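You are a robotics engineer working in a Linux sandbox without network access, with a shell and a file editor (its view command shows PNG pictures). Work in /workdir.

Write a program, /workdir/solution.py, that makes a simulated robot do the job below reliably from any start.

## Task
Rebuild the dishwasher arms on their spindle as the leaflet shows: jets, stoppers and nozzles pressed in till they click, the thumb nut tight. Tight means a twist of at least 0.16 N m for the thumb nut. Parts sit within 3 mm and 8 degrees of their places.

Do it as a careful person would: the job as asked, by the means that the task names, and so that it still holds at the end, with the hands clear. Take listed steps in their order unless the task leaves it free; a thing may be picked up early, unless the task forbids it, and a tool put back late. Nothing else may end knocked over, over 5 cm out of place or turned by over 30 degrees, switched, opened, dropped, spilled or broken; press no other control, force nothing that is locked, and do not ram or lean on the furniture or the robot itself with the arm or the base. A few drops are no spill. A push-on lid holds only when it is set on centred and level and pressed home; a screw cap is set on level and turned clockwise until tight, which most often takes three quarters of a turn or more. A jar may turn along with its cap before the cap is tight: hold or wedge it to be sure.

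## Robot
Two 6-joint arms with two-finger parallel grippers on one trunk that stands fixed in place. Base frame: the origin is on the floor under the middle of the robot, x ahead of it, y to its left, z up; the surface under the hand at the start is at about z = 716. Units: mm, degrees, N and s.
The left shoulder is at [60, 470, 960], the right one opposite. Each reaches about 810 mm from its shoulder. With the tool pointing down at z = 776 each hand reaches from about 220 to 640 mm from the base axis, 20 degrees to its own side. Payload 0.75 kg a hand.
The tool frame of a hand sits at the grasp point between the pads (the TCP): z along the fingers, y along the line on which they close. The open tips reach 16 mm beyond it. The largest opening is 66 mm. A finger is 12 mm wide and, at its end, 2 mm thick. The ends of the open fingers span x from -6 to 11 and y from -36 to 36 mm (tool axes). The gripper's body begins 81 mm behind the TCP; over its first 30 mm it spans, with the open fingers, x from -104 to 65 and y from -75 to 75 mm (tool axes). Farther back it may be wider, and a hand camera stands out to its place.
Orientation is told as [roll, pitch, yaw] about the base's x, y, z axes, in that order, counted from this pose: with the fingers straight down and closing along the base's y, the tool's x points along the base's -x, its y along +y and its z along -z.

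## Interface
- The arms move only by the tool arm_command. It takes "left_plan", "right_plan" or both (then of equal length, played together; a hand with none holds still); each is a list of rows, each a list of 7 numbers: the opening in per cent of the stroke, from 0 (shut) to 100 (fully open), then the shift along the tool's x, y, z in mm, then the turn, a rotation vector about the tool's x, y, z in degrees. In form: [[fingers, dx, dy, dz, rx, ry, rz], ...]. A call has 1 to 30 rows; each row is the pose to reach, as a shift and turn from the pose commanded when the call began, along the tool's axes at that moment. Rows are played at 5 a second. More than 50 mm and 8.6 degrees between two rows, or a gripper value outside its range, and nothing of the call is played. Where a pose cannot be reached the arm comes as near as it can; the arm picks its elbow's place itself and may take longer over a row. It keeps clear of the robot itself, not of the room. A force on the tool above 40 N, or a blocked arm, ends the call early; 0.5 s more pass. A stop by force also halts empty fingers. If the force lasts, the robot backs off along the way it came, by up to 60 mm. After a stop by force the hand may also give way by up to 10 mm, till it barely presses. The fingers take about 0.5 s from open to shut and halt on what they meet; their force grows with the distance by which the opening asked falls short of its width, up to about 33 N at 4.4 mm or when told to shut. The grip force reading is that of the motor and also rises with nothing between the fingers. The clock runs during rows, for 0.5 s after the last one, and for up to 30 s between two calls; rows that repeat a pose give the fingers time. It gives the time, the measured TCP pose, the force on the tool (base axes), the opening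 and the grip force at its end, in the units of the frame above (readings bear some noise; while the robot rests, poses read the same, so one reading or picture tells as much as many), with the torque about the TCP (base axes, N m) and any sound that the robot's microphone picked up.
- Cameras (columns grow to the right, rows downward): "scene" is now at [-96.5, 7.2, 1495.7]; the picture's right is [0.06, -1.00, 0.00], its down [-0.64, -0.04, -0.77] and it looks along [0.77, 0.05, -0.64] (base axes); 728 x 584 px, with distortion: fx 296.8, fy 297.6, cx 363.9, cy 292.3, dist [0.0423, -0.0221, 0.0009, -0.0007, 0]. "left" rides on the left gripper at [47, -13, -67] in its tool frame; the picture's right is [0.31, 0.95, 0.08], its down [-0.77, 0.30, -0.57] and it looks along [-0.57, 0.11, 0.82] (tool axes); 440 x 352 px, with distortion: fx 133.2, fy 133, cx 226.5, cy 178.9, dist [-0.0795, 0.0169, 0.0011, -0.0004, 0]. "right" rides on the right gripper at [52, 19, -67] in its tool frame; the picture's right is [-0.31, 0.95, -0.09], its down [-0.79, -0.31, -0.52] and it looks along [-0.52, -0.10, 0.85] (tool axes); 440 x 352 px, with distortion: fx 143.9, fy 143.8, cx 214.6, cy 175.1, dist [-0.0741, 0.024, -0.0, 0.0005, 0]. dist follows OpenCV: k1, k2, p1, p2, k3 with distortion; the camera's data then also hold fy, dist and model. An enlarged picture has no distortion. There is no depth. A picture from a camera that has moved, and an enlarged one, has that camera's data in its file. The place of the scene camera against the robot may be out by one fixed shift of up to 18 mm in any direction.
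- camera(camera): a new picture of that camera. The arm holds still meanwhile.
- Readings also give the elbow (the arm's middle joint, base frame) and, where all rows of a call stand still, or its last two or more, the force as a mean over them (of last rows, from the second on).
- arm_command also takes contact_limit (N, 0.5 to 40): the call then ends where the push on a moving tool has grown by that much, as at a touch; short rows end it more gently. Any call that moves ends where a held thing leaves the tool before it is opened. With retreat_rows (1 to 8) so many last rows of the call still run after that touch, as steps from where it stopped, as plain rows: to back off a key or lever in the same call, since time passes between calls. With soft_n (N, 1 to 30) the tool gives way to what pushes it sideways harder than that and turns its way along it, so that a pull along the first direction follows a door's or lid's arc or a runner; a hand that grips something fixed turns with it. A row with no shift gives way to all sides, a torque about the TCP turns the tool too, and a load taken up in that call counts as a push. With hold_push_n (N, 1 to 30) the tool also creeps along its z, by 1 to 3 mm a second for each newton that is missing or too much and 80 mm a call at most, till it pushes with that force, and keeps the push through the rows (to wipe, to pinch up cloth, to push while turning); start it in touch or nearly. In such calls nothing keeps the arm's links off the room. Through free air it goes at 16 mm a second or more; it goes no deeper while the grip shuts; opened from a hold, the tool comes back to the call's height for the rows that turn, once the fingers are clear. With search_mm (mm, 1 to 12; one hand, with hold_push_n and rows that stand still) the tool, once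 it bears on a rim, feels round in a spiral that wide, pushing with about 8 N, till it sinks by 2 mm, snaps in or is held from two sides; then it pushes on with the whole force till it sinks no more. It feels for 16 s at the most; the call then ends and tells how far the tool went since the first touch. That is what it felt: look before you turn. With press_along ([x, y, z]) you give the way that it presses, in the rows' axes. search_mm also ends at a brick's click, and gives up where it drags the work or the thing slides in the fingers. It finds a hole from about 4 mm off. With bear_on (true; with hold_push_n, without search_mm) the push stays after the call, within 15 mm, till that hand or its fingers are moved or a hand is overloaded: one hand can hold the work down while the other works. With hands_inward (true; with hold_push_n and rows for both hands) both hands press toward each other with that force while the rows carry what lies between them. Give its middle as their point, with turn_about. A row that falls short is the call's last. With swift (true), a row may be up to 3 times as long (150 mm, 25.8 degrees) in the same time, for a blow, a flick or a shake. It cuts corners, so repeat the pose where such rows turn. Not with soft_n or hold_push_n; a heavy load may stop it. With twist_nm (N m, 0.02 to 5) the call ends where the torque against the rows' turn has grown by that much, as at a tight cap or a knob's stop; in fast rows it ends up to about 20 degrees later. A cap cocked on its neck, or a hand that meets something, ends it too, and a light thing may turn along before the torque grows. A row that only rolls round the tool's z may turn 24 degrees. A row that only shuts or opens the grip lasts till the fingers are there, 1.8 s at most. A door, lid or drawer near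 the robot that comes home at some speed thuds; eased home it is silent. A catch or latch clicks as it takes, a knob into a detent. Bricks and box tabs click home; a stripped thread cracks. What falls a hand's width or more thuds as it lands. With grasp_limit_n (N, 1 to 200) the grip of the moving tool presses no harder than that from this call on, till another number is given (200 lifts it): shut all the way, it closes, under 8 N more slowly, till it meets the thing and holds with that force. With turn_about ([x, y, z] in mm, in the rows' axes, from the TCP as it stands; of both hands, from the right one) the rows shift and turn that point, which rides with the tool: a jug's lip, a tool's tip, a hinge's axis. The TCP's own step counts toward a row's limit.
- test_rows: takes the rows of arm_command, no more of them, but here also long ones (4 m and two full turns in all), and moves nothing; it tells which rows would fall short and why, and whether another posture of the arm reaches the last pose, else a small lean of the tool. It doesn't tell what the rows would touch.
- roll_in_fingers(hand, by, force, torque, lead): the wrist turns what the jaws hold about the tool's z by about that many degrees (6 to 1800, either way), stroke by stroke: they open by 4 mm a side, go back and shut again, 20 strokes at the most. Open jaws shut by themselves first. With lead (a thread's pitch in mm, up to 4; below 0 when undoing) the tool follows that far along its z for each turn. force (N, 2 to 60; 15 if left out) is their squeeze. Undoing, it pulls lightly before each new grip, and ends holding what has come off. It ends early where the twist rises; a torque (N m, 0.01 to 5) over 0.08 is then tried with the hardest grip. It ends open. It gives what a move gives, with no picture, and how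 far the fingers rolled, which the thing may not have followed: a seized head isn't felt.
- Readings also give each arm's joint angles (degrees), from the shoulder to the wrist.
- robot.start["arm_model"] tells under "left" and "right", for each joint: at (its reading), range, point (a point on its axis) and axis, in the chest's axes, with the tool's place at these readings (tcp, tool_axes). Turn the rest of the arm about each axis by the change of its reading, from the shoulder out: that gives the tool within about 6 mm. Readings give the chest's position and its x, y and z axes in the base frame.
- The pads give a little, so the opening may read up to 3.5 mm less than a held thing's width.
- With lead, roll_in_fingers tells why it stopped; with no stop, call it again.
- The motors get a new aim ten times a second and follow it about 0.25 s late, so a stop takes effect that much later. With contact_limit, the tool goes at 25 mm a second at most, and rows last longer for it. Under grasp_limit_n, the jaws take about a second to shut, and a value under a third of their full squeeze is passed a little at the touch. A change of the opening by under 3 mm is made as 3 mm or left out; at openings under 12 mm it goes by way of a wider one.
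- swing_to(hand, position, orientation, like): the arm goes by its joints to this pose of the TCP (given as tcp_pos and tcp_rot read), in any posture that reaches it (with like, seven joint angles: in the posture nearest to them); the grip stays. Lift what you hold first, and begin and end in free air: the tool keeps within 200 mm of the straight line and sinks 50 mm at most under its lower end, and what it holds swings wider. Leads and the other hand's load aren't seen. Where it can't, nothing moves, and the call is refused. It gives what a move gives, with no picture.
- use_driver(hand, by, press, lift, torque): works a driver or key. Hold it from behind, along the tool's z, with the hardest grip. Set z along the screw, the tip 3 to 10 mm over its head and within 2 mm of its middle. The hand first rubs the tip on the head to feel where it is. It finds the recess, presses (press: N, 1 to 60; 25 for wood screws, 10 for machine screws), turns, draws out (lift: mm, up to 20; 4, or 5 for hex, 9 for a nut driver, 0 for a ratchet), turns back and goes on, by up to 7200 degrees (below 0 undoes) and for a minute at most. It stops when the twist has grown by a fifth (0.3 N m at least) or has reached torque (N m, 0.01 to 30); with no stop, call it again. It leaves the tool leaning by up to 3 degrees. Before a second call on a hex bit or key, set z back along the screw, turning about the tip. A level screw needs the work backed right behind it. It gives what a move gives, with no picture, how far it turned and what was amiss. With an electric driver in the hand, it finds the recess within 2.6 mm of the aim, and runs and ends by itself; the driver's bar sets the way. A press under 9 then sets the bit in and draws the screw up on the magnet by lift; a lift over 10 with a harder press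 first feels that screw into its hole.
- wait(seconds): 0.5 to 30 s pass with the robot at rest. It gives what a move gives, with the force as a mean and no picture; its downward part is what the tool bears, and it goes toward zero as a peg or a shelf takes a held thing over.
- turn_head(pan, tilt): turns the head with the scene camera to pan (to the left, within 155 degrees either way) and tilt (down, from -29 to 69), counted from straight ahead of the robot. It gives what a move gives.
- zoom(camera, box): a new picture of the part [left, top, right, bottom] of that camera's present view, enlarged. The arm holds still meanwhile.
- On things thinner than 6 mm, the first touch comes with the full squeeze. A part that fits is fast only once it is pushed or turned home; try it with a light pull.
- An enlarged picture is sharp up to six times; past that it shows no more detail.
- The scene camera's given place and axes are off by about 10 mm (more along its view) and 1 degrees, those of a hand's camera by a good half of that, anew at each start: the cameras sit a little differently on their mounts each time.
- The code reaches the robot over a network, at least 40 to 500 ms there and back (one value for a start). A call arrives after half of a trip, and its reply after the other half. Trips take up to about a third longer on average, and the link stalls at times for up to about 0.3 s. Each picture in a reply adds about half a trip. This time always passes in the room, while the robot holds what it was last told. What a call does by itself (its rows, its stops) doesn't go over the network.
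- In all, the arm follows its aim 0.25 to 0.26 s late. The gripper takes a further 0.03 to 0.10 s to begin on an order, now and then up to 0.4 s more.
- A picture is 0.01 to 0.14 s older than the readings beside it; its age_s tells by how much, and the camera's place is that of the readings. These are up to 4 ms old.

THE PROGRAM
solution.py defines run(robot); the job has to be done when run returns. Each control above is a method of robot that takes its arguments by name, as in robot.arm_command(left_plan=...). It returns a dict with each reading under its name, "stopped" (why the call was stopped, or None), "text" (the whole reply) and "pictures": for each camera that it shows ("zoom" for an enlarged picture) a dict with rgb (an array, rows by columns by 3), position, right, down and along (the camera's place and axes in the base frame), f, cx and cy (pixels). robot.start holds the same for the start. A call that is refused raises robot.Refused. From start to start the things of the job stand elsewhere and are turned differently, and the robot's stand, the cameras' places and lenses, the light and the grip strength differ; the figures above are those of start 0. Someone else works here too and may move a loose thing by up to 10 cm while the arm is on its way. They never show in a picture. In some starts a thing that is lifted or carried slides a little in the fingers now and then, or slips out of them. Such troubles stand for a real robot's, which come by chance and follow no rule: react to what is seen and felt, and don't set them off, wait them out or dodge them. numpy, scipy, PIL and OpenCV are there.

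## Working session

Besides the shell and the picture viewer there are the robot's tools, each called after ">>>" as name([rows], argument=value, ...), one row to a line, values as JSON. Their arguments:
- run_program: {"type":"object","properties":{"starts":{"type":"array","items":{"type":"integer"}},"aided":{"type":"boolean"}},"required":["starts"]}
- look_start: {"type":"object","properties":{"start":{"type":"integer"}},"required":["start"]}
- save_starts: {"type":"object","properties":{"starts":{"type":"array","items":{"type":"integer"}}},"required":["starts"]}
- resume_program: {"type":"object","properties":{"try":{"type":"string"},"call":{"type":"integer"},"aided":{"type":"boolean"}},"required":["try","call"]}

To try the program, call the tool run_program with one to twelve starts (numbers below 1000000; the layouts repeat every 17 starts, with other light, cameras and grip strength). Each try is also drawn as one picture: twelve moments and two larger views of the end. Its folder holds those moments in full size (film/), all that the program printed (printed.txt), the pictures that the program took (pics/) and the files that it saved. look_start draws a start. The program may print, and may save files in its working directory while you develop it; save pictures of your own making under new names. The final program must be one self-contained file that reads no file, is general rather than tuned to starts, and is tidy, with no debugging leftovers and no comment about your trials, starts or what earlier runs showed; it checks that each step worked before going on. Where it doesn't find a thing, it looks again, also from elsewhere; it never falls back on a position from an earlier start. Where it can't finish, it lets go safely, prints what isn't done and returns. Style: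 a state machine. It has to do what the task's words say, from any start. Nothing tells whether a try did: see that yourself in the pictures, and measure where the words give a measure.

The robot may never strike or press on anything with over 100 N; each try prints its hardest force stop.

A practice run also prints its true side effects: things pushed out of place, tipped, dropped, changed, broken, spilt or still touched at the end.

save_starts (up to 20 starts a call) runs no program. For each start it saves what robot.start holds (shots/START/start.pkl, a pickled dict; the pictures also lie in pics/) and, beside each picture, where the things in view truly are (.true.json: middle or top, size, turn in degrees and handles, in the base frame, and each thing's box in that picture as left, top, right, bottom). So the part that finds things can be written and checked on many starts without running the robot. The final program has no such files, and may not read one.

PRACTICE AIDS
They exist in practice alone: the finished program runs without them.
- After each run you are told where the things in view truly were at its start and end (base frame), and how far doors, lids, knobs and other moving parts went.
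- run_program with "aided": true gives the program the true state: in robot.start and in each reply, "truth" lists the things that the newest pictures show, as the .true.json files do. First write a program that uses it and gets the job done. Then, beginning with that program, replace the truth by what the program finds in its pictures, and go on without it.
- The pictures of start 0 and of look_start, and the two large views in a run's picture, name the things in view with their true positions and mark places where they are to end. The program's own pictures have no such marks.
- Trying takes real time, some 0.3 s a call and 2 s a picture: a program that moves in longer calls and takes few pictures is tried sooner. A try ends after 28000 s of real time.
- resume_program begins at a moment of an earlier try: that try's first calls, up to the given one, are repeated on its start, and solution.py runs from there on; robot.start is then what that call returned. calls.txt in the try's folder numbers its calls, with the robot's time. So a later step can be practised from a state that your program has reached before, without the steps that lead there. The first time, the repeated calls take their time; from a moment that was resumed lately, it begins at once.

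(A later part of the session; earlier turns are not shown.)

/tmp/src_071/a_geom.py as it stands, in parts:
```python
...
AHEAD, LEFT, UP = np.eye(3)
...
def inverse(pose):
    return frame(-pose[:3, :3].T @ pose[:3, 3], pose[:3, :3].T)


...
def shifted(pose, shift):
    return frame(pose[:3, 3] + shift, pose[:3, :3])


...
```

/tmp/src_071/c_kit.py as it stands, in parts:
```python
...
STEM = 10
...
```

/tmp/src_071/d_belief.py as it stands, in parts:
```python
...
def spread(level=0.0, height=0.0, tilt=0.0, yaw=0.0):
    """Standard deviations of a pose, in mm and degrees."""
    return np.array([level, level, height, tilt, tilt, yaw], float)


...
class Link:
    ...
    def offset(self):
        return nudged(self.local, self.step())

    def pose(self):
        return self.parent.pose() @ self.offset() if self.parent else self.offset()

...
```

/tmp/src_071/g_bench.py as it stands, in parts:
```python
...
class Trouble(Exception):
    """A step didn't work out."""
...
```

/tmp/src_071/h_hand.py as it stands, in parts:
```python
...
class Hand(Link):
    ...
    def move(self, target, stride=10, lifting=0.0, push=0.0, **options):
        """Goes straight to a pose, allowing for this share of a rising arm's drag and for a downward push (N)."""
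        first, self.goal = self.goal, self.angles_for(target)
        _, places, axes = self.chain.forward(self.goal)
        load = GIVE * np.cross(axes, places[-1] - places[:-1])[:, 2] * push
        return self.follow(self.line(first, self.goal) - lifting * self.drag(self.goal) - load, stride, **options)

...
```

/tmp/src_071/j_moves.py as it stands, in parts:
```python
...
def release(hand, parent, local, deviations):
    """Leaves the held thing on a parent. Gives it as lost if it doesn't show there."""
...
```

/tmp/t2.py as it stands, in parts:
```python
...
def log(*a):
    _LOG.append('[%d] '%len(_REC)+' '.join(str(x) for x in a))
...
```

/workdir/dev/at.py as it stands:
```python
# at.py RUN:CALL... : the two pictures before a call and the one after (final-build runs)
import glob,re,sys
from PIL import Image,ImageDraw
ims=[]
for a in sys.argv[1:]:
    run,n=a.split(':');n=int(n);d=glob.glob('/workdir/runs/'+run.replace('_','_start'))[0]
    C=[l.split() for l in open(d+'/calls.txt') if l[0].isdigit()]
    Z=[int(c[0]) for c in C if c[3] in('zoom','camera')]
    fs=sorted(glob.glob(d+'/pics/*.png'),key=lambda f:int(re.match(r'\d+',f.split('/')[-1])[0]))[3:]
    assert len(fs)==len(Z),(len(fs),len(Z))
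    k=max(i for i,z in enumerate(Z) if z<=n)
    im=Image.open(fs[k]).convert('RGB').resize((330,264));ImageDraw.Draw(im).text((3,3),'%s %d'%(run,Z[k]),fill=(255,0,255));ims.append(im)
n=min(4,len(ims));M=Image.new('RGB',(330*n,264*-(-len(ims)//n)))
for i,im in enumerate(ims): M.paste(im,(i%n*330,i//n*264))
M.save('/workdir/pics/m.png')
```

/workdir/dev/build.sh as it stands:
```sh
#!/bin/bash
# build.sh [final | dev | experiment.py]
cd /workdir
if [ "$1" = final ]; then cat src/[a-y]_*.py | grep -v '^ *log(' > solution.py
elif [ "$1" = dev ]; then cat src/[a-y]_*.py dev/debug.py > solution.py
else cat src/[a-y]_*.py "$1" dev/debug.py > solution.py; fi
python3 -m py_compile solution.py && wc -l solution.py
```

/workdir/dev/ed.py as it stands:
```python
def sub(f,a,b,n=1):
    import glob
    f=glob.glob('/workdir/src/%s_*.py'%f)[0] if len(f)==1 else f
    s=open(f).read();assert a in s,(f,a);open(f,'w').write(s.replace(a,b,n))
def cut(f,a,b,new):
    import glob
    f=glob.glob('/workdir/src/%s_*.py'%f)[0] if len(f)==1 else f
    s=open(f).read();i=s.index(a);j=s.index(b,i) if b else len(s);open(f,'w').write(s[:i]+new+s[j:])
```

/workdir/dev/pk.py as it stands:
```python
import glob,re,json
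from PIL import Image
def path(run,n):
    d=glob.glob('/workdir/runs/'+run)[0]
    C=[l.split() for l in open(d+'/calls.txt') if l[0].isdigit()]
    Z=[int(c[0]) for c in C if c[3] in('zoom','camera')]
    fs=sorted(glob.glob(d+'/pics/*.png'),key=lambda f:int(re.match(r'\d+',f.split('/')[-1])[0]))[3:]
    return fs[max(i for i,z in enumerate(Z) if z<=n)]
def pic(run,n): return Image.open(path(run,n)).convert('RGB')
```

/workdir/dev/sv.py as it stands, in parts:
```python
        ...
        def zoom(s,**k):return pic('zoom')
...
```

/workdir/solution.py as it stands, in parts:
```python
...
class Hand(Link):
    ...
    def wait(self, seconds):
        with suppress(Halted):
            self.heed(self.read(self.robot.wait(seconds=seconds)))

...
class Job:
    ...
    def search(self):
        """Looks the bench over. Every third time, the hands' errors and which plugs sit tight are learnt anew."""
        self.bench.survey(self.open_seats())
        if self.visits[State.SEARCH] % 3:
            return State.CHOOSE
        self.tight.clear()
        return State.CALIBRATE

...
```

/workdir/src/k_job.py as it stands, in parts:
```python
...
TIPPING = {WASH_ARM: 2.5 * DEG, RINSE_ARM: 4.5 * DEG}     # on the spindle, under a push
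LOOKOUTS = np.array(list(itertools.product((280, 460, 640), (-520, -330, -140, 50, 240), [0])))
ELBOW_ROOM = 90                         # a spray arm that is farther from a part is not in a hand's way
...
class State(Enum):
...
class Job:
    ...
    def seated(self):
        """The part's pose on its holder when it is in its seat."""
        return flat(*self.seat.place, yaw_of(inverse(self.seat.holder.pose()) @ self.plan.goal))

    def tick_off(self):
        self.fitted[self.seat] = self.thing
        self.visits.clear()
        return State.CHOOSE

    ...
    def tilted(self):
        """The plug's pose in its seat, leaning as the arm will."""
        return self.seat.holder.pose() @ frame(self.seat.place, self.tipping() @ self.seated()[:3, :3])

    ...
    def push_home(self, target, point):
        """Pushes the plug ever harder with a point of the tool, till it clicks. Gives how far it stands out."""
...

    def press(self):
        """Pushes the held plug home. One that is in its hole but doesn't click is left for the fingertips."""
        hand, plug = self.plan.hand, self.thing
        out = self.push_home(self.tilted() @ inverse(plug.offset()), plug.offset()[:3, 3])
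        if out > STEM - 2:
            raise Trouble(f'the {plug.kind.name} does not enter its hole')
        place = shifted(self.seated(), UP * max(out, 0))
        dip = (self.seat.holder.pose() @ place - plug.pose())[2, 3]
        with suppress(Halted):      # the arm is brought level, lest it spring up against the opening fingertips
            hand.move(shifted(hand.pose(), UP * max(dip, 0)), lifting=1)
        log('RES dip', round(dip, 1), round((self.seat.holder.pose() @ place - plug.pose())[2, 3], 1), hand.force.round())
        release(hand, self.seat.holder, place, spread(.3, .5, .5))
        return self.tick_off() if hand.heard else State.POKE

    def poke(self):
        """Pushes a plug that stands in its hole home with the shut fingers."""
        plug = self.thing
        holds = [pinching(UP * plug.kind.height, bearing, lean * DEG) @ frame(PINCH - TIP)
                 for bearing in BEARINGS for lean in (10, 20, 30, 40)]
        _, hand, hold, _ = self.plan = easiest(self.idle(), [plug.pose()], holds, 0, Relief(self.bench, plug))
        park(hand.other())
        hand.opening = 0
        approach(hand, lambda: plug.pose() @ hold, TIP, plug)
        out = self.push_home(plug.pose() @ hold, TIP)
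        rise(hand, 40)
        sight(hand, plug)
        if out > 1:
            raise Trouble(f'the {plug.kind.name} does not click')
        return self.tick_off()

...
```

View /workdir/pics/ends.png

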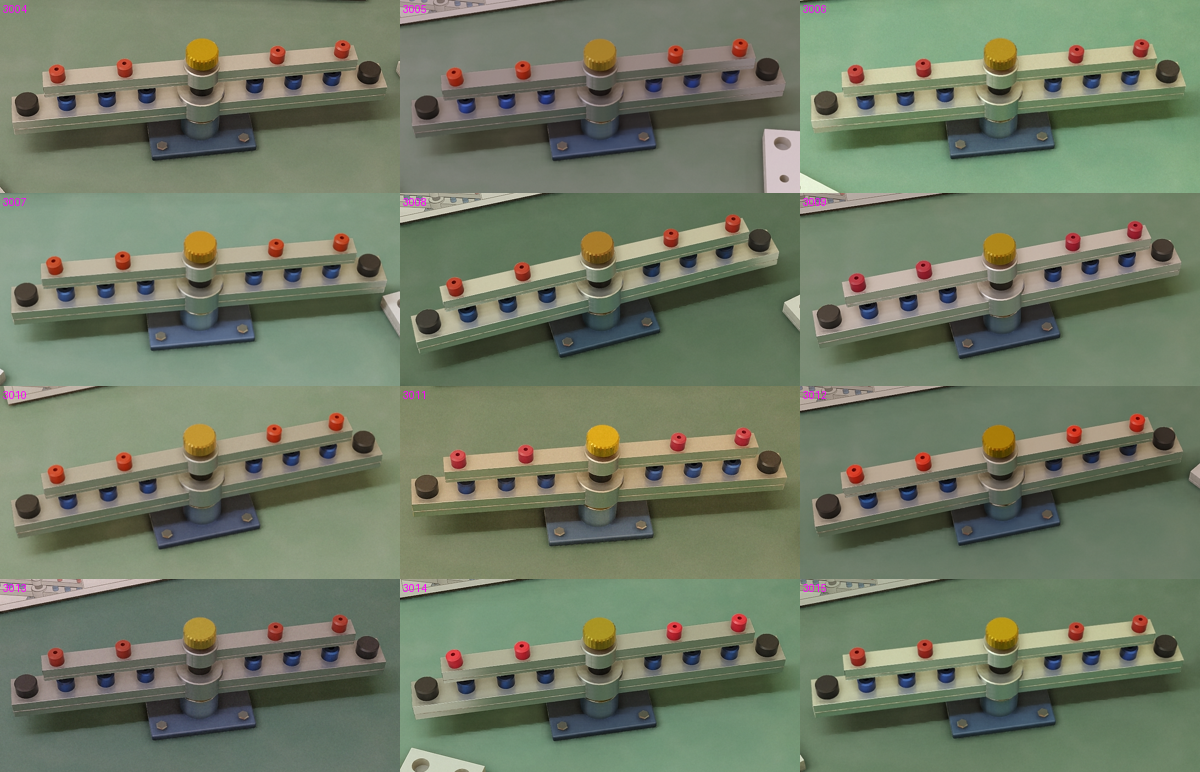

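View /workdir/pics/racks.png

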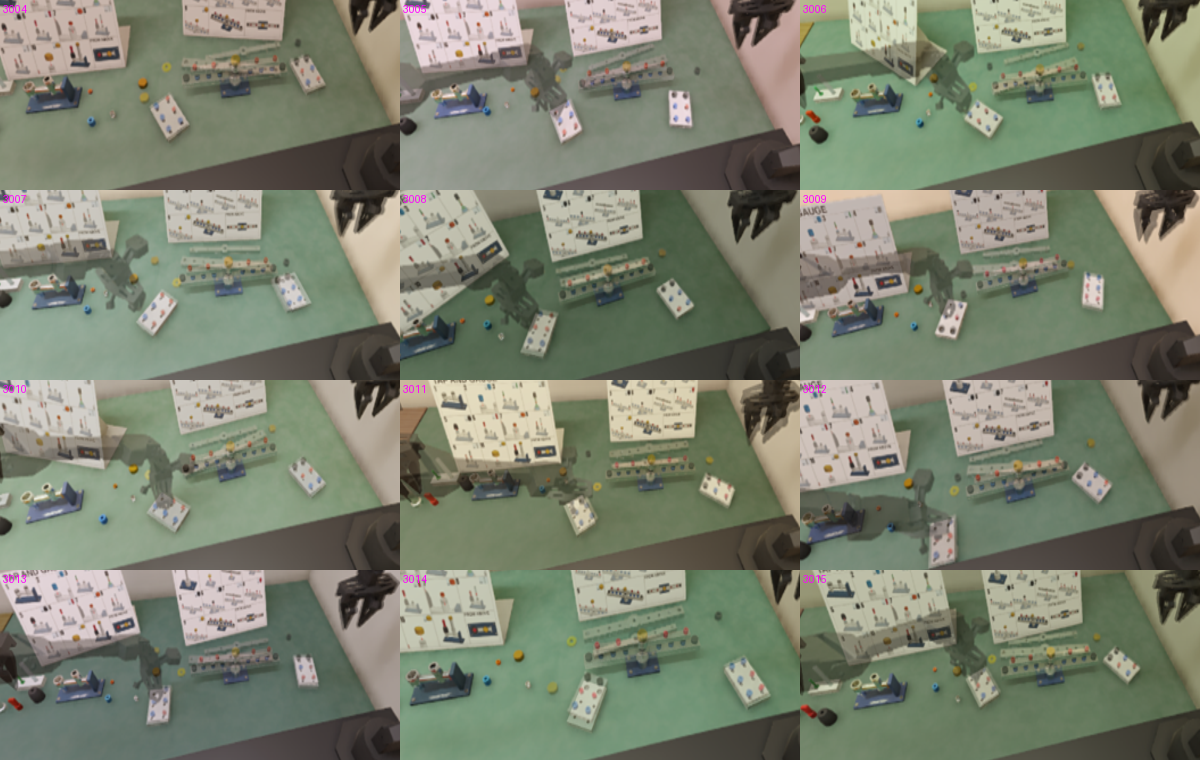

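View /workdir/pics/leaf.png

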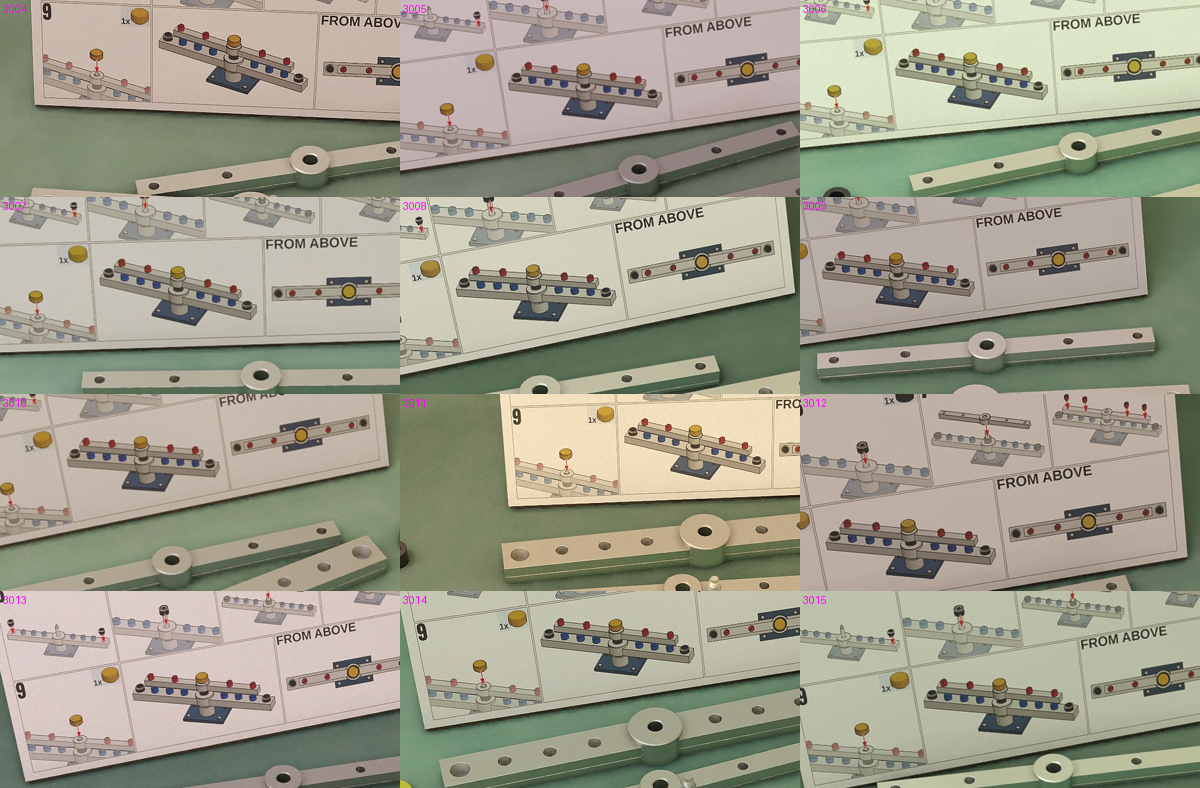

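```bash
cd /workdir && R="3004:966 3005:687 3006:837 3006:1049 3006:1436 3008:1046 3009:934 3010:634 3010:1136 3011:156 3011:642 3011:1025 3011:1158 3011:1732 3012:1419 3012:1456 3015:1384"; python3 dev/at.py $(for r in $R; do echo 071_$r; done); for r in $R; do s=${r%:*}; n=${r#*:}; echo -n "$r  "; awk -v n=$n '$1>=n-10 && $1<=n+22 {printf "%s%s", ($1==n?"|":""), substr($4,1,1)}' runs/071_start$s/calls.txt; echo; done; cmp solution.py /tmp/solution_071.py && cmp solution.py runs/071_start3004/solution.py && echo "solution.py is the build that was run"; grep -n "open(\|log(\|pickle\|truth\|print(" solution.py
```

```text
3004:966  zazazaaaaz|wwazaaasazazazazazaaaaa
3005:687  azasasazaz|wwaszzzzzzzzaaszaasaasa
3006:837  azasasazaz|wwaszzzzzzzzaszasazazaz
3006:1049  zazazaaaaz|wwazaasazazazazazazazaz
3006:1436  zazazaaaaz|wwazasazazazazazazazaza
3008:1046  azasasazaz|wwaszzzzzzzaaasazazazaz
3009:934  azazaaazaz|wwaaaaaaaaaaszzzzzzzzas
3010:634  azasasazaz|wwaszzzzzzzzaaszzaszasa
3010:1136  zazazaaaaz|wwazasazazazazazazazaza
3011:156  zazazazaaa|wwaaszzzzzzzaaasazazaza
3011:642  azasasazaz|wwaszzzzzzzzaszaasazaza
3011:1025  azaaaazaaa|wwaaaszzzzzzzaaasazazaz
3011:1158  zazazazaza|wwazaasazazazazazaaaaaz
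3011:1732  zazazaaaaz|wwazaasazazazazazazazaz
3012:1419  zazazaaaaz|wwazasazazazazazazazaza
3012:1456  zazazaaaaz|wwazasazazazazazazazaza
3015:1384  zazazaaaaz|wwazasazazazazazaaaaaza
solution.py is the build that was run
707:        light = np.log((self.rgb / 255) ** 2.2 + .004)
2358:            print(f'Not done: {", ".join(undone)}. Last trouble: {self.trouble}.')
2360:            print('The spray arms are rebuilt.')
```

View /workdir/pics/m.png

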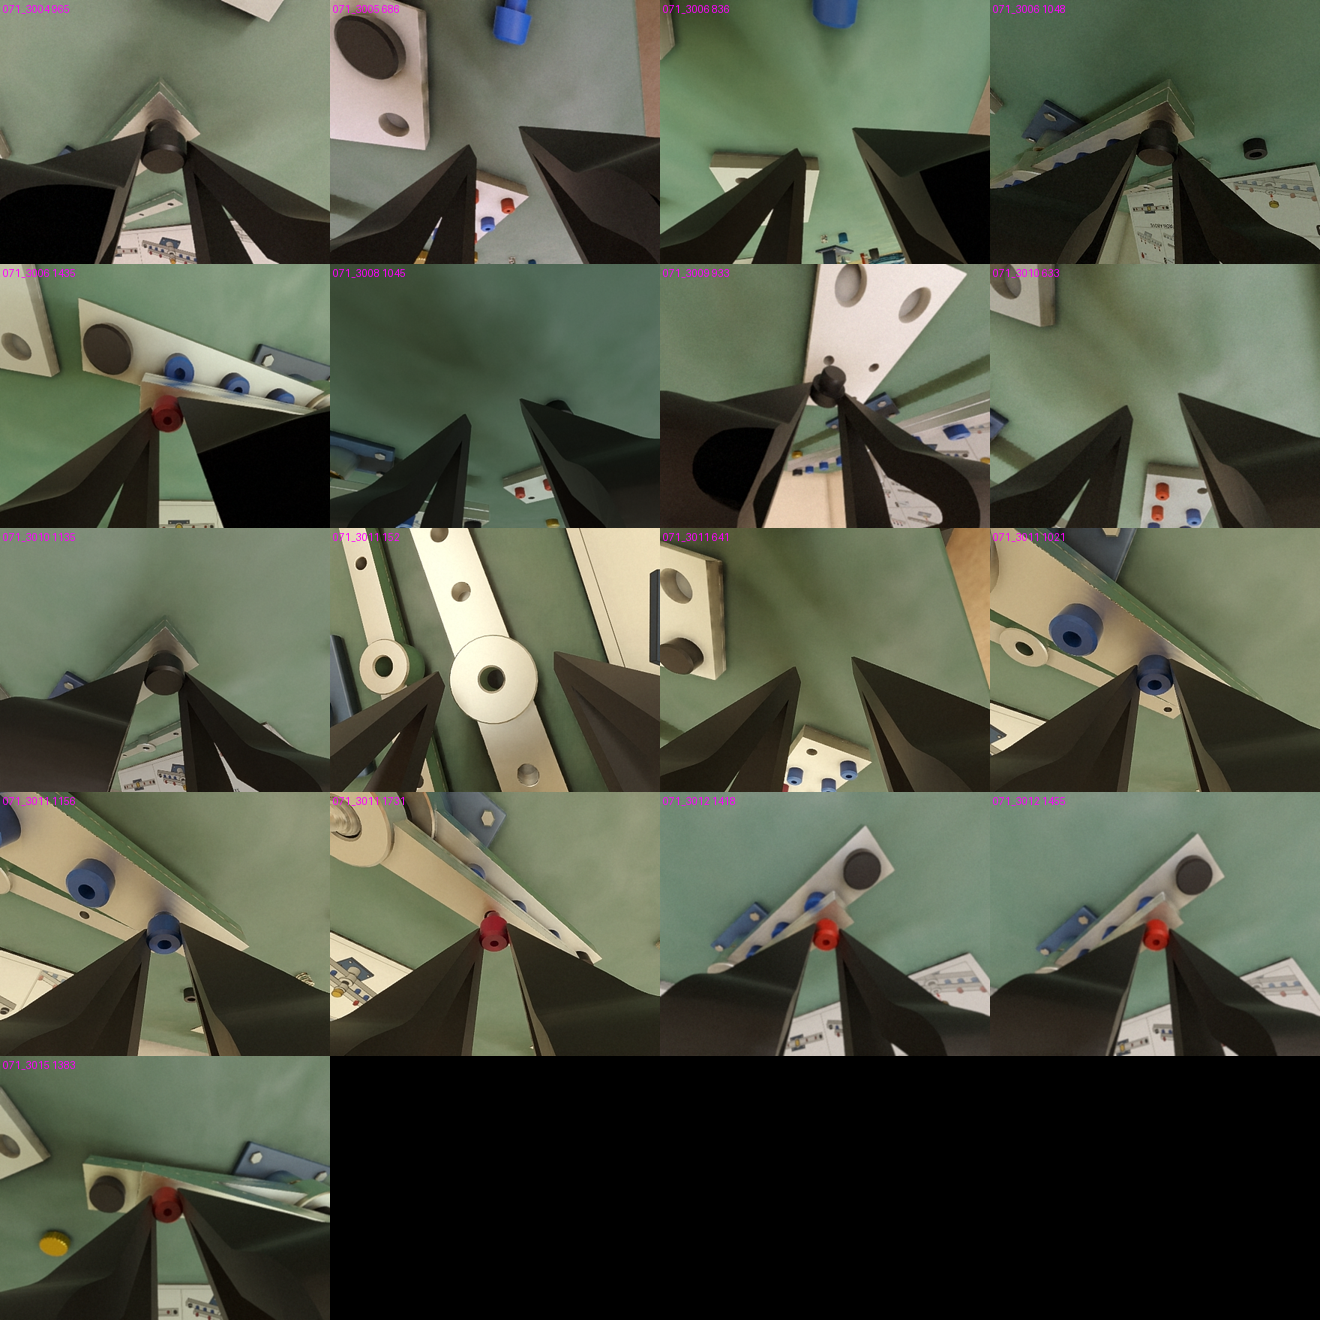

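```bash
cd /workdir && sed -n '1016,1040p' runs/071_start3011/calls.txt | awk '{printf "%s %s %s; ", $1,$2,substr($4,1,4)}'; echo; cd dev; PYTHONPATH=.:$PYTHONPATH python3 - <<'E'
from pk import *
r='071_start3011'
M=Image.new('RGB',(1388,584))
M.paste(pic(r,1021).resize((660,527)),(0,0));M.paste(pic(r,1037),(660,0))
M.save('../pics/m.png')
E
```

```text
1016 1033.8 zoom; 1017 1034.8 arm_; 1018 1035.5 arm_; 1019 1036.3 arm_; 1020 1037.1 arm_; 1021 1037.2 zoom; 1022 1039.7 arm_; 1023 1040.9 arm_; 1024 1041.8 arm_; 1025 1042.8 wait; 1026 1043.9 wait; 1027 1044.9 arm_; 1028 1046.1 arm_; 1029 1050.1 arm_; 1030 1050.9 swin; 1031 1050.9 zoom; 1032 1051.1 zoom; 1033 1051.3 zoom; 1034 1051.4 zoom; 1035 1051.6 zoom; 1036 1051.8 zoom; 1037 1052.8 zoom; 1038 1058.9 arm_; 1039 1060.7 arm_; 1040 1062.3 arm_; 
```

View /workdir/pics/m.png

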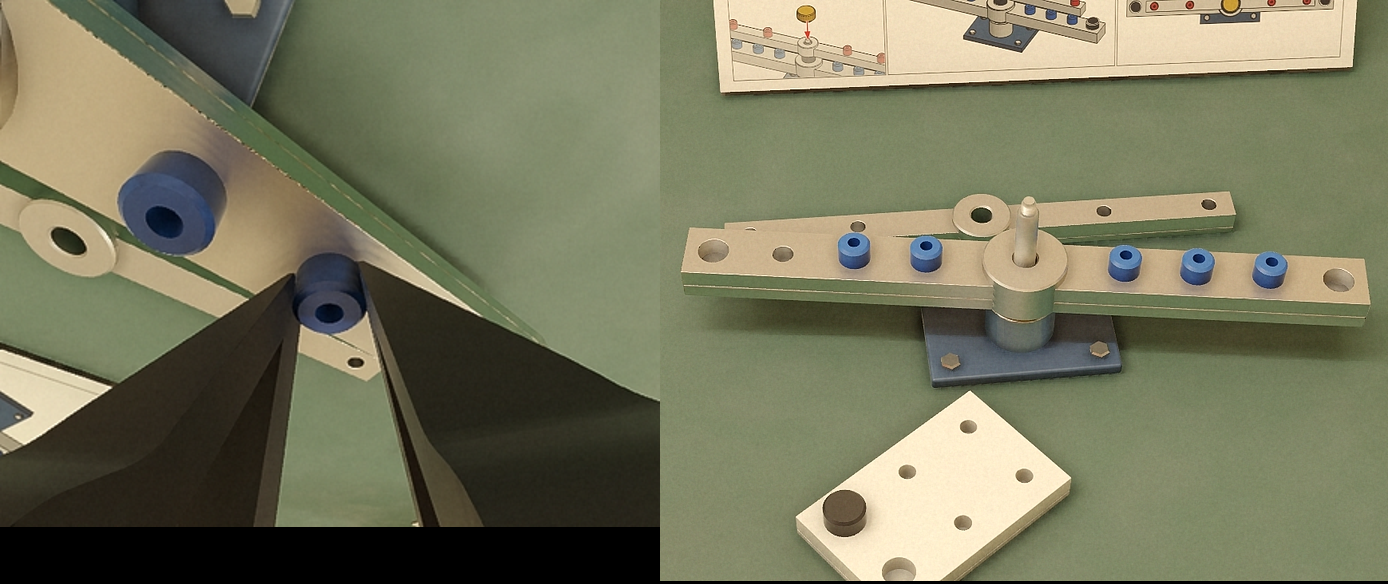

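```bash
cd /workdir && cat > /tmp/exp_head.py <<'E'
import numpy as np
def show(tag, r):
    p = np.array(r['right_tcp_pos'])
    T = [(t['name'][:8], t['centre'], t.get('tilt'), t.get('yaw')) for t in r.get('truth', []) if t['name'] in ('wash arm',) or t['name'] == 'wash jet' and np.linalg.norm((t['centre'] - p)[:2]) < 30]
    print(tag, r.get('right_tcp_pos'), r.get('right_tcp_rot'), r.get('right_wrist_force'), r.get('right_gripper_width'), (r.get('stopped') or '')[50:90], r.get('heard'), T)
    return r
def row(w, dz=0, dx=0, dy=0): return [100 * w / 66, dx, dy, dz, 0, 0, 0]
E
cat /tmp/exp_head.py > solution.py; cat >> solution.py <<'E'
def run(robot):
    w = show('start', robot.start)['right_gripper_width']
    show('open', robot.arm_command(right_plan=[row(w + 12)] * 2))
    robot.zoom(camera='right', box=[150, 110, 310, 238])
E
```

```text
(no output)
```

>>> resume_program(try="071_start3011", call=1023, aided=true)

```text
start 3011: the program ran to its end; ended at 1042 s after 2 calls; force stops 2, the hardest at 40 N; side effects: the hand isn't clear of arm jet3; picture: runs/072_start3011/film.png
truly, at the start (base frame, mm): thrust washer middle [486.0, 52.0, 723.0], turned -82.0 degrees; wash arm middle [608.0, -208.0, 733.0], turned -92.0 degrees; spacer bush middle [647.0, 81.0, 728.0], turned -67.0 degrees; rinse arm middle [545.0, -173.0, 730.0], turned -96.0 degrees; wash jet middle [344.0, 122.0, 737.0], turned 115.0 degrees; wash jet middle [361.0, 81.0, 737.0], turned -139.0 degrees; wash jet middle [386.0, 139.0, 737.0], turned -62.0 degrees; wash jet middle [403.0, 98.0, 737.0], turned 23.0 degrees; wash jet middle [427.0, 156.0, 737.0], turned 4.0 degrees; wash jet middle [363.0, -438.0, 737.0], turned -83.0 degrees; clean-out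 stopper middle [393.0, -404.0, 737.0], turned -67.0 degrees; clean-out stopper middle [426.0, -433.0, 737.0], turned -170.0 degrees; rinse nozzle middle [444.0, 115.0, 737.0], turned -142.0 degrees; rinse nozzle middle [367.0, -501.0, 737.0], turned -173.0 degrees; rinse nozzle middle [334.0, -472.0, 737.0], turned 155.0 degrees; rinse nozzle middle [397.0, -467.0, 737.0], turned 88.0 degrees
truly, at the end (base frame, mm): thrust washer middle [464.0, -179.0, 758.0], turned 173.0 degrees; wash arm middle [464.0, -179.0, 774.0], turned -104.0 degrees; spacer bush middle [647.0, 81.0, 728.0], turned -67.0 degrees; rinse arm middle [545.0, -173.0, 730.0], turned -96.0 degrees; wash jet middle [478.0, -126.0, 782.0], turned 79.0 degrees; wash jet middle [441.0, -271.0, 782.0], turned -38.0 degrees; wash jet middle [488.0, -87.0, 782.0], turned -122.0 degrees; wash jet middle [451.0, -233.0, 782.0], turned -11.0 degrees; wash jet middle [420.0, 162.0, 737.0], turned 1.0 degrees; wash jet middle [431.0, -310.0, 782.0], turned -60.0 degrees; clean-out stopper middle [445.0, -478.0, 731.0], turned -52.0 degrees; clean-out stopper middle [346.0, -57.0, 737.0], turned -101.0 degrees; rinse nozzle middle [435.0, 121.0, 737.0], turned -144.0 degrees; rinse nozzle middle [421.0, -529.0, 731.0], turned -144.0 degrees; rinse nozzle middle [527.0, -528.0, 731.0], turned 177.0 degrees; rinse nozzle middle [474.0, -523.0, 731.0], turned 90.0 degrees
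start [482.5, -87.6, 799.3] [1.2, -6.8, 39.6] [2.6, 2.5, 0.8] 16.3  None [('wash arm', [465.0, -179.0, 775.0], 2, -101.0), ('wash jet', [483.0, -85.0, 780.0], 2, -119.0)]
open [483.5, -87.3, 800.5] [1.1, -7.1, 39.4] [6.5, 5.3, 0.2] 28.4 ol passed its limit at 40 N (the reading None [('wash arm', [464.0, -179.0, 774.0], 0, -104.0), ('wash jet', [488.0, -87.0, 782.0], 0, -122.0)]
```

```bash
cd /workdir && cp /tmp/solution_071.py solution.py
```

```text
(no output)
```

```bash
cd /workdir && cat /tmp/exp_head.py > solution.py; cat >> solution.py <<'E'
import re
from scipy.spatial.transform import Rotation as R
D=np.diag([-1.,1,-1])
def P(r):
    T=np.eye(4);T[:3,:3]=R.from_euler('xyz',r['right_tcp_rot'],degrees=True).as_matrix()@D;T[:3,3]=r['right_tcp_pos'];return T
def run(robot):
    r=show('start', robot.start);home=P(r);w0=r['right_gripper_width']
    for k in range(1,5): robot.arm_command(right_plan=[row(w0+3.1*k)]*2)
    res={'step':[],'fast':[]}
    def note(r):
        if not r['stopped']: return 0
        m=re.search(r'at (\d+) N',r['stopped']);return int(m[1]) if m else -1
    for mode in ['step']*20+['fast']*20:
        # up, regrip the jet, push the arm down again, unload, release
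        robot.arm_command(right_plan=[row(29,-7),row(29,-14),row(29,-14)])
        robot.arm_command(right_plan=[row(0)]*2,grasp_limit_n=6)
        r=robot.arm_command(right_plan=[row(0)]*2,grasp_limit_n=200);w=r['right_gripper_width'];z1=r['right_tcp_pos'][2]
        if abs(w-w0)>2.5: show('lost',r);break
        robot.arm_command(right_plan=[row(0,10),row(0,20),row(0,30),row(0,30)])
        r=robot.arm_command(right_plan=[row(0,-8),row(0,-16)]);z2=r['right_tcp_pos'][2]
        f=0
        for o in ([3.1,6.2,9.3,12.4] if mode=='step' else [12]):
            r=robot.arm_command(right_plan=[row(w+o)]*2);f=max(f,note(r))
        res[mode].append((f,round(z1-home[2,3],1),round(z2-home[2,3],1)))
        if f:
            show(mode,r)
            d=np.linalg.inv(P(r))@home
            robot.arm_command(right_plan=[row(29,d[2,3]-8,d[0,3],d[1,3])]*2)
    print(res);show('end',r)
E
```

```text
(no output)
```

>>> resume_program(try="062_start141421", call=442, aided=true)

```text
start 141421: the program ran to its end; ended at 576 s after 16 calls; force stops 0; side effects: arm wash is still touched; arm nozzle rack is still touched; arm plug2 is still touched; picture: runs/073_start141421/film.png
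truly, at the start (base frame, mm): thrust washer middle [519.0, 42.0, 722.0], turned -114.0 degrees; wash arm middle [545.0, -168.0, 732.0], turned -106.0 degrees; spacer bush middle [510.0, -421.0, 727.0], turned -126.0 degrees; rinse arm middle [617.0, -176.0, 729.0], turned -100.0 degrees; wash jet middle [402.0, 160.0, 736.0], turned 60.0 degrees; wash jet middle [397.0, -405.0, 736.0], turned -38.0 degrees; wash jet middle [435.0, 129.0, 736.0], turned 96.0 degrees; wash jet middle [346.0, -369.0, 736.0], turned -159.0 degrees; wash jet middle [353.0, -412.0, 736.0], turned -128.0 degrees; wash jet middle [390.0, -362.0, 736.0], turned 84.0 degrees; clean-out stopper middle [434.0, -354.0, 736.0], turned 27.0 degrees; clean-out stopper middle [442.0, -398.0, 736.0], turned -160.0 degrees; rinse nozzle middle [404.0, 97.0, 736.0], turned -114.0 degrees; rinse nozzle middle [467.0, 98.0, 736.0], turned -33.0 degrees; rinse nozzle middle [437.0, 66.0, 736.0], turned -24.0 degrees; rinse nozzle middle [372.0, 128.0, 736.0], turned -158.0 degrees
truly, at the end (base frame, mm): thrust washer middle [466.0, -159.0, 757.0], turned 123.0 degrees; wash arm middle [465.0, -159.0, 773.0], turned 91.0 degrees; spacer bush middle [510.0, -421.0, 727.0], turned -126.0 degrees; rinse arm middle [617.0, -176.0, 729.0], turned -100.0 degrees; wash jet middle [402.0, 160.0, 736.0], turned 60.0 degrees; wash jet middle [356.0, -100.0, 736.0], turned 78.0 degrees; wash jet middle [435.0, 129.0, 736.0], turned 96.0 degrees; wash jet middle [468.0, -294.0, 780.0], turned -54.0 degrees; wash jet middle [381.0, -137.0, 737.0], turned -12.0 degrees; wash jet middle [319.0, -124.0, 736.0], turned -162.0 degrees; clean-out stopper middle [520.0, -546.0, 730.0], turned 60.0 degrees; clean-out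 stopper middle [330.0, -63.0, 736.0], turned -44.0 degrees; rinse nozzle middle [404.0, 97.0, 736.0], turned -114.0 degrees; rinse nozzle middle [467.0, 98.0, 736.0], turned -33.0 degrees; rinse nozzle middle [437.0, 66.0, 736.0], turned -24.0 degrees; rinse nozzle middle [372.0, 128.0, 736.0], turned -158.0 degrees
start [456.8, -294.9, 792.5] [1.6, -3.4, 18.8] [-1.4, 0.0, 3.7] 16.5  None [('wash arm', [465.0, -160.0, 774.0], 3, 86.0), ('wash jet', [455.0, -295.0, 775.0], 3, -57.0)]
lost [451.5, -299.7, 795.6] [1.3, -1.7, 18.8] [-4.7, -2.2, -0.1] 0.0  the tool; the commanded pose is now the None [('wash arm', [465.0, -159.0, 773.0], 0, 91.0), ('wash jet', [468.0, -294.0, 780.0], 0, -54.0)]
{'step': [(0, np.float64(2.7), np.float64(-1.0))], 'fast': []}
end [451.5, -299.7, 795.6] [1.3, -1.7, 18.8] [-4.7, -2.2, -0.1] 0.0  the tool; the commanded pose is now the None [('wash arm', [465.0, -159.0, 773.0], 0, 91.0), ('wash jet', [468.0, -294.0, 780.0], 0, -54.0)]
```

```bash
cd /workdir && cp solution.py /tmp/exp_cycle.py; cp /tmp/solution_071.py solution.py
```

```text
(no output)
```

```bash
cd /workdir && sed -n '409,414p' runs/052_start13/calls.txt; cat /tmp/exp_head.py > solution.py; cat >> solution.py <<'E'
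def run(robot):
    r=show('start', robot.start);w=r['right_gripper_width']
    if abs(r['right_tcp_pos'][0]-456.8)<.2:
        robot.wait(seconds=.7)
        show('fast',robot.arm_command(right_plan=[row(w+12)]*2))
    else:
        for k in range(1,5): show('step',robot.arm_command(right_plan=[row(w+3.1*k)]*2))
E
```

```text
409 584.5 s arm_command
410 584.9 s zoom
411 586.6 s arm_command
412 587.8 s arm_command
413 589.6 s wait
414 593.5 s arm_command
```

>>> resume_program(try="062_start141421", call=442, aided=true)

```text
start 141421: the program ran to its end; ended at 557 s after 2 calls; force stops 0; side effects: arm wash is still touched; arm nozzle rack is still touched; arm plug2 is still touched; picture: runs/074_start141421/film.png
truly, at the start (base frame, mm): thrust washer middle [519.0, 42.0, 722.0], turned -114.0 degrees; wash arm middle [545.0, -168.0, 732.0], turned -106.0 degrees; spacer bush middle [510.0, -421.0, 727.0], turned -126.0 degrees; rinse arm middle [617.0, -176.0, 729.0], turned -100.0 degrees; wash jet middle [402.0, 160.0, 736.0], turned 60.0 degrees; wash jet middle [397.0, -405.0, 736.0], turned -38.0 degrees; wash jet middle [435.0, 129.0, 736.0], turned 96.0 degrees; wash jet middle [346.0, -369.0, 736.0], turned -159.0 degrees; wash jet middle [353.0, -412.0, 736.0], turned -128.0 degrees; wash jet middle [390.0, -362.0, 736.0], turned 84.0 degrees; clean-out stopper middle [434.0, -354.0, 736.0], turned 27.0 degrees; clean-out stopper middle [442.0, -398.0, 736.0], turned -160.0 degrees; rinse nozzle middle [404.0, 97.0, 736.0], turned -114.0 degrees; rinse nozzle middle [467.0, 98.0, 736.0], turned -33.0 degrees; rinse nozzle middle [437.0, 66.0, 736.0], turned -24.0 degrees; rinse nozzle middle [372.0, 128.0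, 736.0], turned -158.0 degrees
truly, at the end (base frame, mm): wash arm middle [465.0, -160.0, 774.0], turned 86.0 degrees; spacer bush middle [510.0, -421.0, 727.0], turned -126.0 degrees; rinse arm middle [617.0, -176.0, 729.0], turned -100.0 degrees; wash jet middle [402.0, 160.0, 736.0], turned 60.0 degrees; wash jet middle [356.0, -99.0, 736.0], turned 78.0 degrees; wash jet middle [435.0, 129.0, 736.0], turned 96.0 degrees; wash jet middle [456.0, -294.0, 777.0], turned -57.0 degrees; wash jet middle [381.0, -137.0, 737.0], turned -12.0 degrees; wash jet middle [319.0, -124.0, 736.0], turned -162.0 degrees; clean-out stopper middle [520.0, -546.0, 730.0], turned 60.0 degrees; clean-out stopper middle [330.0, -62.0, 736.0], turned -44.0 degrees; rinse nozzle middle [404.0, 97.0, 736.0], turned -114.0 degrees; rinse nozzle middle [467.0, 98.0, 736.0], turned -33.0 degrees; rinse nozzle middle [437.0, 66.0, 736.0], turned -24.0 degrees; rinse nozzle middle [372.0, 128.0, 736.0], turned -158.0 degrees; thumb nut middle [625.0, 126.0, 728.0], turned -111.0 degrees
start [456.8, -294.9, 792.5] [1.6, -3.4, 18.8] [-1.4, 0.0, 3.7] 16.5  None [('wash arm', [465.0, -160.0, 774.0], 3, 86.0), ('wash jet', [455.0, -295.0, 775.0], 3, -57.0)]
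fast [457.0, -295.3, 792.5] [1.5, -3.4, 18.7] [5.6, 2.0, 1.8] 28.5  None [('wash arm', [465.0, -160.0, 774.0], 2, 86.0), ('wash jet', [456.0, -294.0, 777.0], 2, -57.0)]
```

>>> resume_program(try="071_start3011", call=1023, aided=true)

```text
start 3011: the program ran to its end; ended at 1045 s after 4 calls; force stops 0; side effects: arm wash is still touched; picture: runs/075_start3011/film.png
truly, at the start (base frame, mm): thrust washer middle [486.0, 52.0, 723.0], turned -82.0 degrees; wash arm middle [608.0, -208.0, 733.0], turned -92.0 degrees; spacer bush middle [647.0, 81.0, 728.0], turned -67.0 degrees; rinse arm middle [545.0, -173.0, 730.0], turned -96.0 degrees; wash jet middle [344.0, 122.0, 737.0], turned 115.0 degrees; wash jet middle [361.0, 81.0, 737.0], turned -139.0 degrees; wash jet middle [386.0, 139.0, 737.0], turned -62.0 degrees; wash jet middle [403.0, 98.0, 737.0], turned 23.0 degrees; wash jet middle [427.0, 156.0, 737.0], turned 4.0 degrees; wash jet middle [363.0, -438.0, 737.0], turned -83.0 degrees; clean-out stopper middle [393.0, -404.0, 737.0], turned -67.0 degrees; clean-out stopper middle [426.0, -433.0, 737.0], turned -170.0 degrees; rinse nozzle middle [444.0, 115.0, 737.0], turned -142.0 degrees; rinse nozzle middle [367.0, -501.0, 737.0], turned -173.0 degrees; rinse nozzle middle [334.0, -472.0, 737.0], turned 155.0 degrees; rinse nozzle middle [397.0, -467.0, 737.0], turned 88.0 degrees
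truly, at the end (base frame, mm): wash arm middle [465.0, -179.0, 775.0], turned -100.0 degrees; spacer bush middle [647.0, 81.0, 728.0], turned -67.0 degrees; rinse arm middle [545.0, -173.0, 730.0], turned -96.0 degrees; wash jet middle [475.0, -124.0, 781.0], turned 83.0 degrees; wash jet middle [448.0, -272.0, 785.0], turned -34.0 degrees; wash jet middle [482.0, -85.0, 780.0], turned -119.0 degrees; wash jet middle [455.0, -233.0, 784.0], turned -7.0 degrees; wash jet middle [420.0, 162.0, 737.0], turned 1.0 degrees; wash jet middle [440.0, -311.0, 786.0], turned -56.0 degrees; clean-out stopper middle [445.0, -478.0, 731.0], turned -52.0 degrees; clean-out stopper middle [346.0, -57.0, 737.0], turned -101.0 degrees; rinse nozzle middle [435.0, 121.0, 737.0], turned -144.0 degrees; rinse nozzle middle [421.0, -529.0, 731.0], turned -144.0 degrees; rinse nozzle middle [527.0, -528.0, 731.0], turned 177.0 degrees; rinse nozzle middle [474.0, -523.0, 731.0], turned 90.0 degrees; thumb nut middle [505.0, -470.0, 729.0], turned -100.0 degrees
start [482.5, -87.6, 799.3] [1.2, -6.8, 39.6] [2.6, 2.5, 0.8] 16.3  None [('wash arm', [465.0, -179.0, 775.0], 2, -101.0), ('wash jet', [483.0, -85.0, 780.0], 2, -119.0)]
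step [482.3, -87.4, 799.3] [1.3, -6.8, 39.5] [0.4, 1.6, 1.5] 19.4  None [('wash arm', [465.0, -179.0, 774.0], 1, -101.0), ('wash jet', [483.0, -85.0, 781.0], 1, -119.0)]
step [482.8, -87.6, 798.5] [1.2, -6.9, 39.5] [11.9, 10.1, 1.6] 22.4  None [('wash arm', [465.0, -179.0, 775.0], 1, -101.0), ('wash jet', [483.0, -85.0, 780.0], 1, -119.0)]
step [481.0, -89.1, 798.5] [1.2, -6.2, 39.5] [-14.8, -13.3, -0.1] 25.3  None [('wash arm', [465.0, -179.0, 775.0], 1, -100.0), ('wash jet', [482.0, -85.0, 780.0], 1, -118.0)]
step [482.1, -88.0, 798.5] [1.2, -6.6, 39.5] [7.8, 6.5, 1.6] 28.4  None [('wash arm', [465.0, -179.0, 775.0], 1, -100.0), ('wash jet', [482.0, -85.0, 780.0], 1, -119.0)]
```

>>> resume_program(try="052_start13", call=411, aided=true)

```text
start 13: the program ran to its end; ended at 592 s after 4 calls; force stops 1, the hardest at 282 N; side effects: arm nozzle rack is still touched; arm plug1 is still touched; picture: runs/076_start13/film.png
truly, at the start (base frame, mm): thrust washer middle [635.0, 89.0, 730.0], turned -109.0 degrees; wash arm middle [555.0, -173.0, 740.0], turned -84.0 degrees; spacer bush middle [496.0, -478.0, 735.0], turned -111.0 degrees; rinse arm middle [626.0, -174.0, 737.0], turned -80.0 degrees; wash jet middle [463.0, 78.0, 744.0], turned -47.0 degrees; wash jet middle [367.0, -330.0, 745.0], turned -148.0 degrees; wash jet middle [407.0, 107.0, 744.0], turned 89.0 degrees; wash jet middle [420.0, 65.0, 744.0], turned 163.0 degrees; wash jet middle [311.0, -360.0, 744.0], turned 149.0 degrees; wash jet middle [324.0, -318.0, 744.0], turned 90.0 degrees; clean-out stopper middle [410.0, -343.0, 744.0], turned 57.0 degrees; clean-out stopper middle [398.0, -385.0, 744.0], turned -157.0 degrees; rinse nozzle middle [355.0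, -373.0, 744.0], turned -84.0 degrees; rinse nozzle middle [450.0, 120.0, 744.0], turned 122.0 degrees; rinse nozzle middle [364.0, 94.0, 744.0], turned 169.0 degrees; rinse nozzle middle [377.0, 52.0, 744.0], turned -87.0 degrees
truly, at the end (base frame, mm): thrust washer middle [483.0, -162.0, 765.0], turned 166.0 degrees; wash arm middle [482.0, -162.0, 781.0], turned -43.0 degrees; spacer bush middle [496.0, -478.0, 735.0], turned -111.0 degrees; rinse arm middle [626.0, -174.0, 737.0], turned -80.0 degrees; wash jet middle [463.0, 78.0, 744.0], turned -47.0 degrees; wash jet middle [333.0, -124.0, 744.0], turned -10.0 degrees; wash jet middle [407.0, 107.0, 744.0], turned 89.0 degrees; wash jet middle [420.0, 65.0, 744.0], turned 163.0 degrees; wash jet middle [394.0, -136.0, 744.0], turned -71.0 degrees; wash jet middle [581.0, -253.0, 789.0], turned -110.0 degrees; clean-out stopper middle [307.0, -87.0, 745.0], turned -164.0 degrees; clean-out stopper middle [344.0, -62.0, 744.0], turned -16.0 degrees; rinse nozzle middle [309.0, -559.0, 738.0], turned -118.0 degrees; rinse nozzle middle [450.0, 120.0, 744.0], turned 122.0 degrees; rinse nozzle middle [364.0, 94.0, 744.0], turned 169.0 degrees; rinse nozzle middle [377.0, 52.0, 744.0], turned -87.0 degrees
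start [482.3, -300.4, 801.1] [2.9, -0.1, 19.3] [14.0, 5.1, 5.6] 16.5  None [('wash arm', [482.0, -162.0, 782.0], 3, -91.0), ('wash jet', [480.0, -297.0, 783.0], 3, -158.0)]
step [488.0, -299.6, 818.6] [2.6, -2.3, 20.4] [-1.2, -0.3, -7.7] 26.6 ol passed its limit at 282 N (the readin None [('wash arm', [482.0, -162.0, 782.0], 1, -43.0)]
step [488.4, -299.9, 819.1] [2.5, -2.3, 20.5] [-1.4, -0.2, -7.8] 22.6  None [('wash arm', [482.0, -162.0, 781.0], 0, -43.0)]
step [488.4, -300.1, 819.1] [2.5, -2.3, 20.6] [4.1, 0.6, -7.1] 25.6  None [('wash arm', [482.0, -162.0, 781.0], 0, -43.0)]
step [488.5, -300.3, 819.1] [2.4, -2.3, 20.6] [4.1, 1.3, -7.4] 28.7  None [('wash arm', [482.0, -162.0, 781.0], 0, -43.0)]
```

```bash
cd /workdir && cp /tmp/solution_071.py solution.py
```

```text
(no output)
```

```bash
cd /workdir/dev && PYTHONPATH=.:$PYTHONPATH python3 - <<'E'
from ed import *
cut('k','    def press(self):','    def poke(self):','''    def lift_past_level(self, place):
        """Lifts the tipped arm by the held plug, so that it won't spring up against the fingertips as they open."""
        hand, level = self.plan.hand, self.seat.holder.pose() @ place
        target = hand.pose()
        for _ in range(4):
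            short = (level - self.thing.pose())[2, 3] + PAST_LEVEL
            if short > 1:
                target = shifted(target, UP * short)
                hand.move(target, lifting=1)
                log('   lift', round(short, 1), hand.force.round())
        log('RES dip', round((level - self.thing.pose())[2, 3], 1), hand.force.round())

    def press(self):
        """Pushes the held plug home. One that is in its hole but doesn't click is left for the fingertips."""
        hand, plug = self.plan.hand, self.thing
        out = self.push_home(self.tilted() @ inverse(plug.offset()), plug.offset()[:3, 3])
        if out > STEM - 2:
            raise Trouble(f'the {plug.kind.name} does not enter its hole')
        place = shifted(self.seated(), UP * max(out, 0))
        with suppress(Halted):
            self.lift_past_level(place)
        release(hand, self.seat.holder, place, spread(.3, .5, .5))
        return self.tick_off() if hand.heard else State.POKE

''')
sub('k','LOOKOUTS =','PAST_LEVEL = 3                          # how far a plug lifts its arm before it is let go\nLOOKOUTS =')
E
cd .. && dev/build.sh dev
```

```text
2480 solution.py
```

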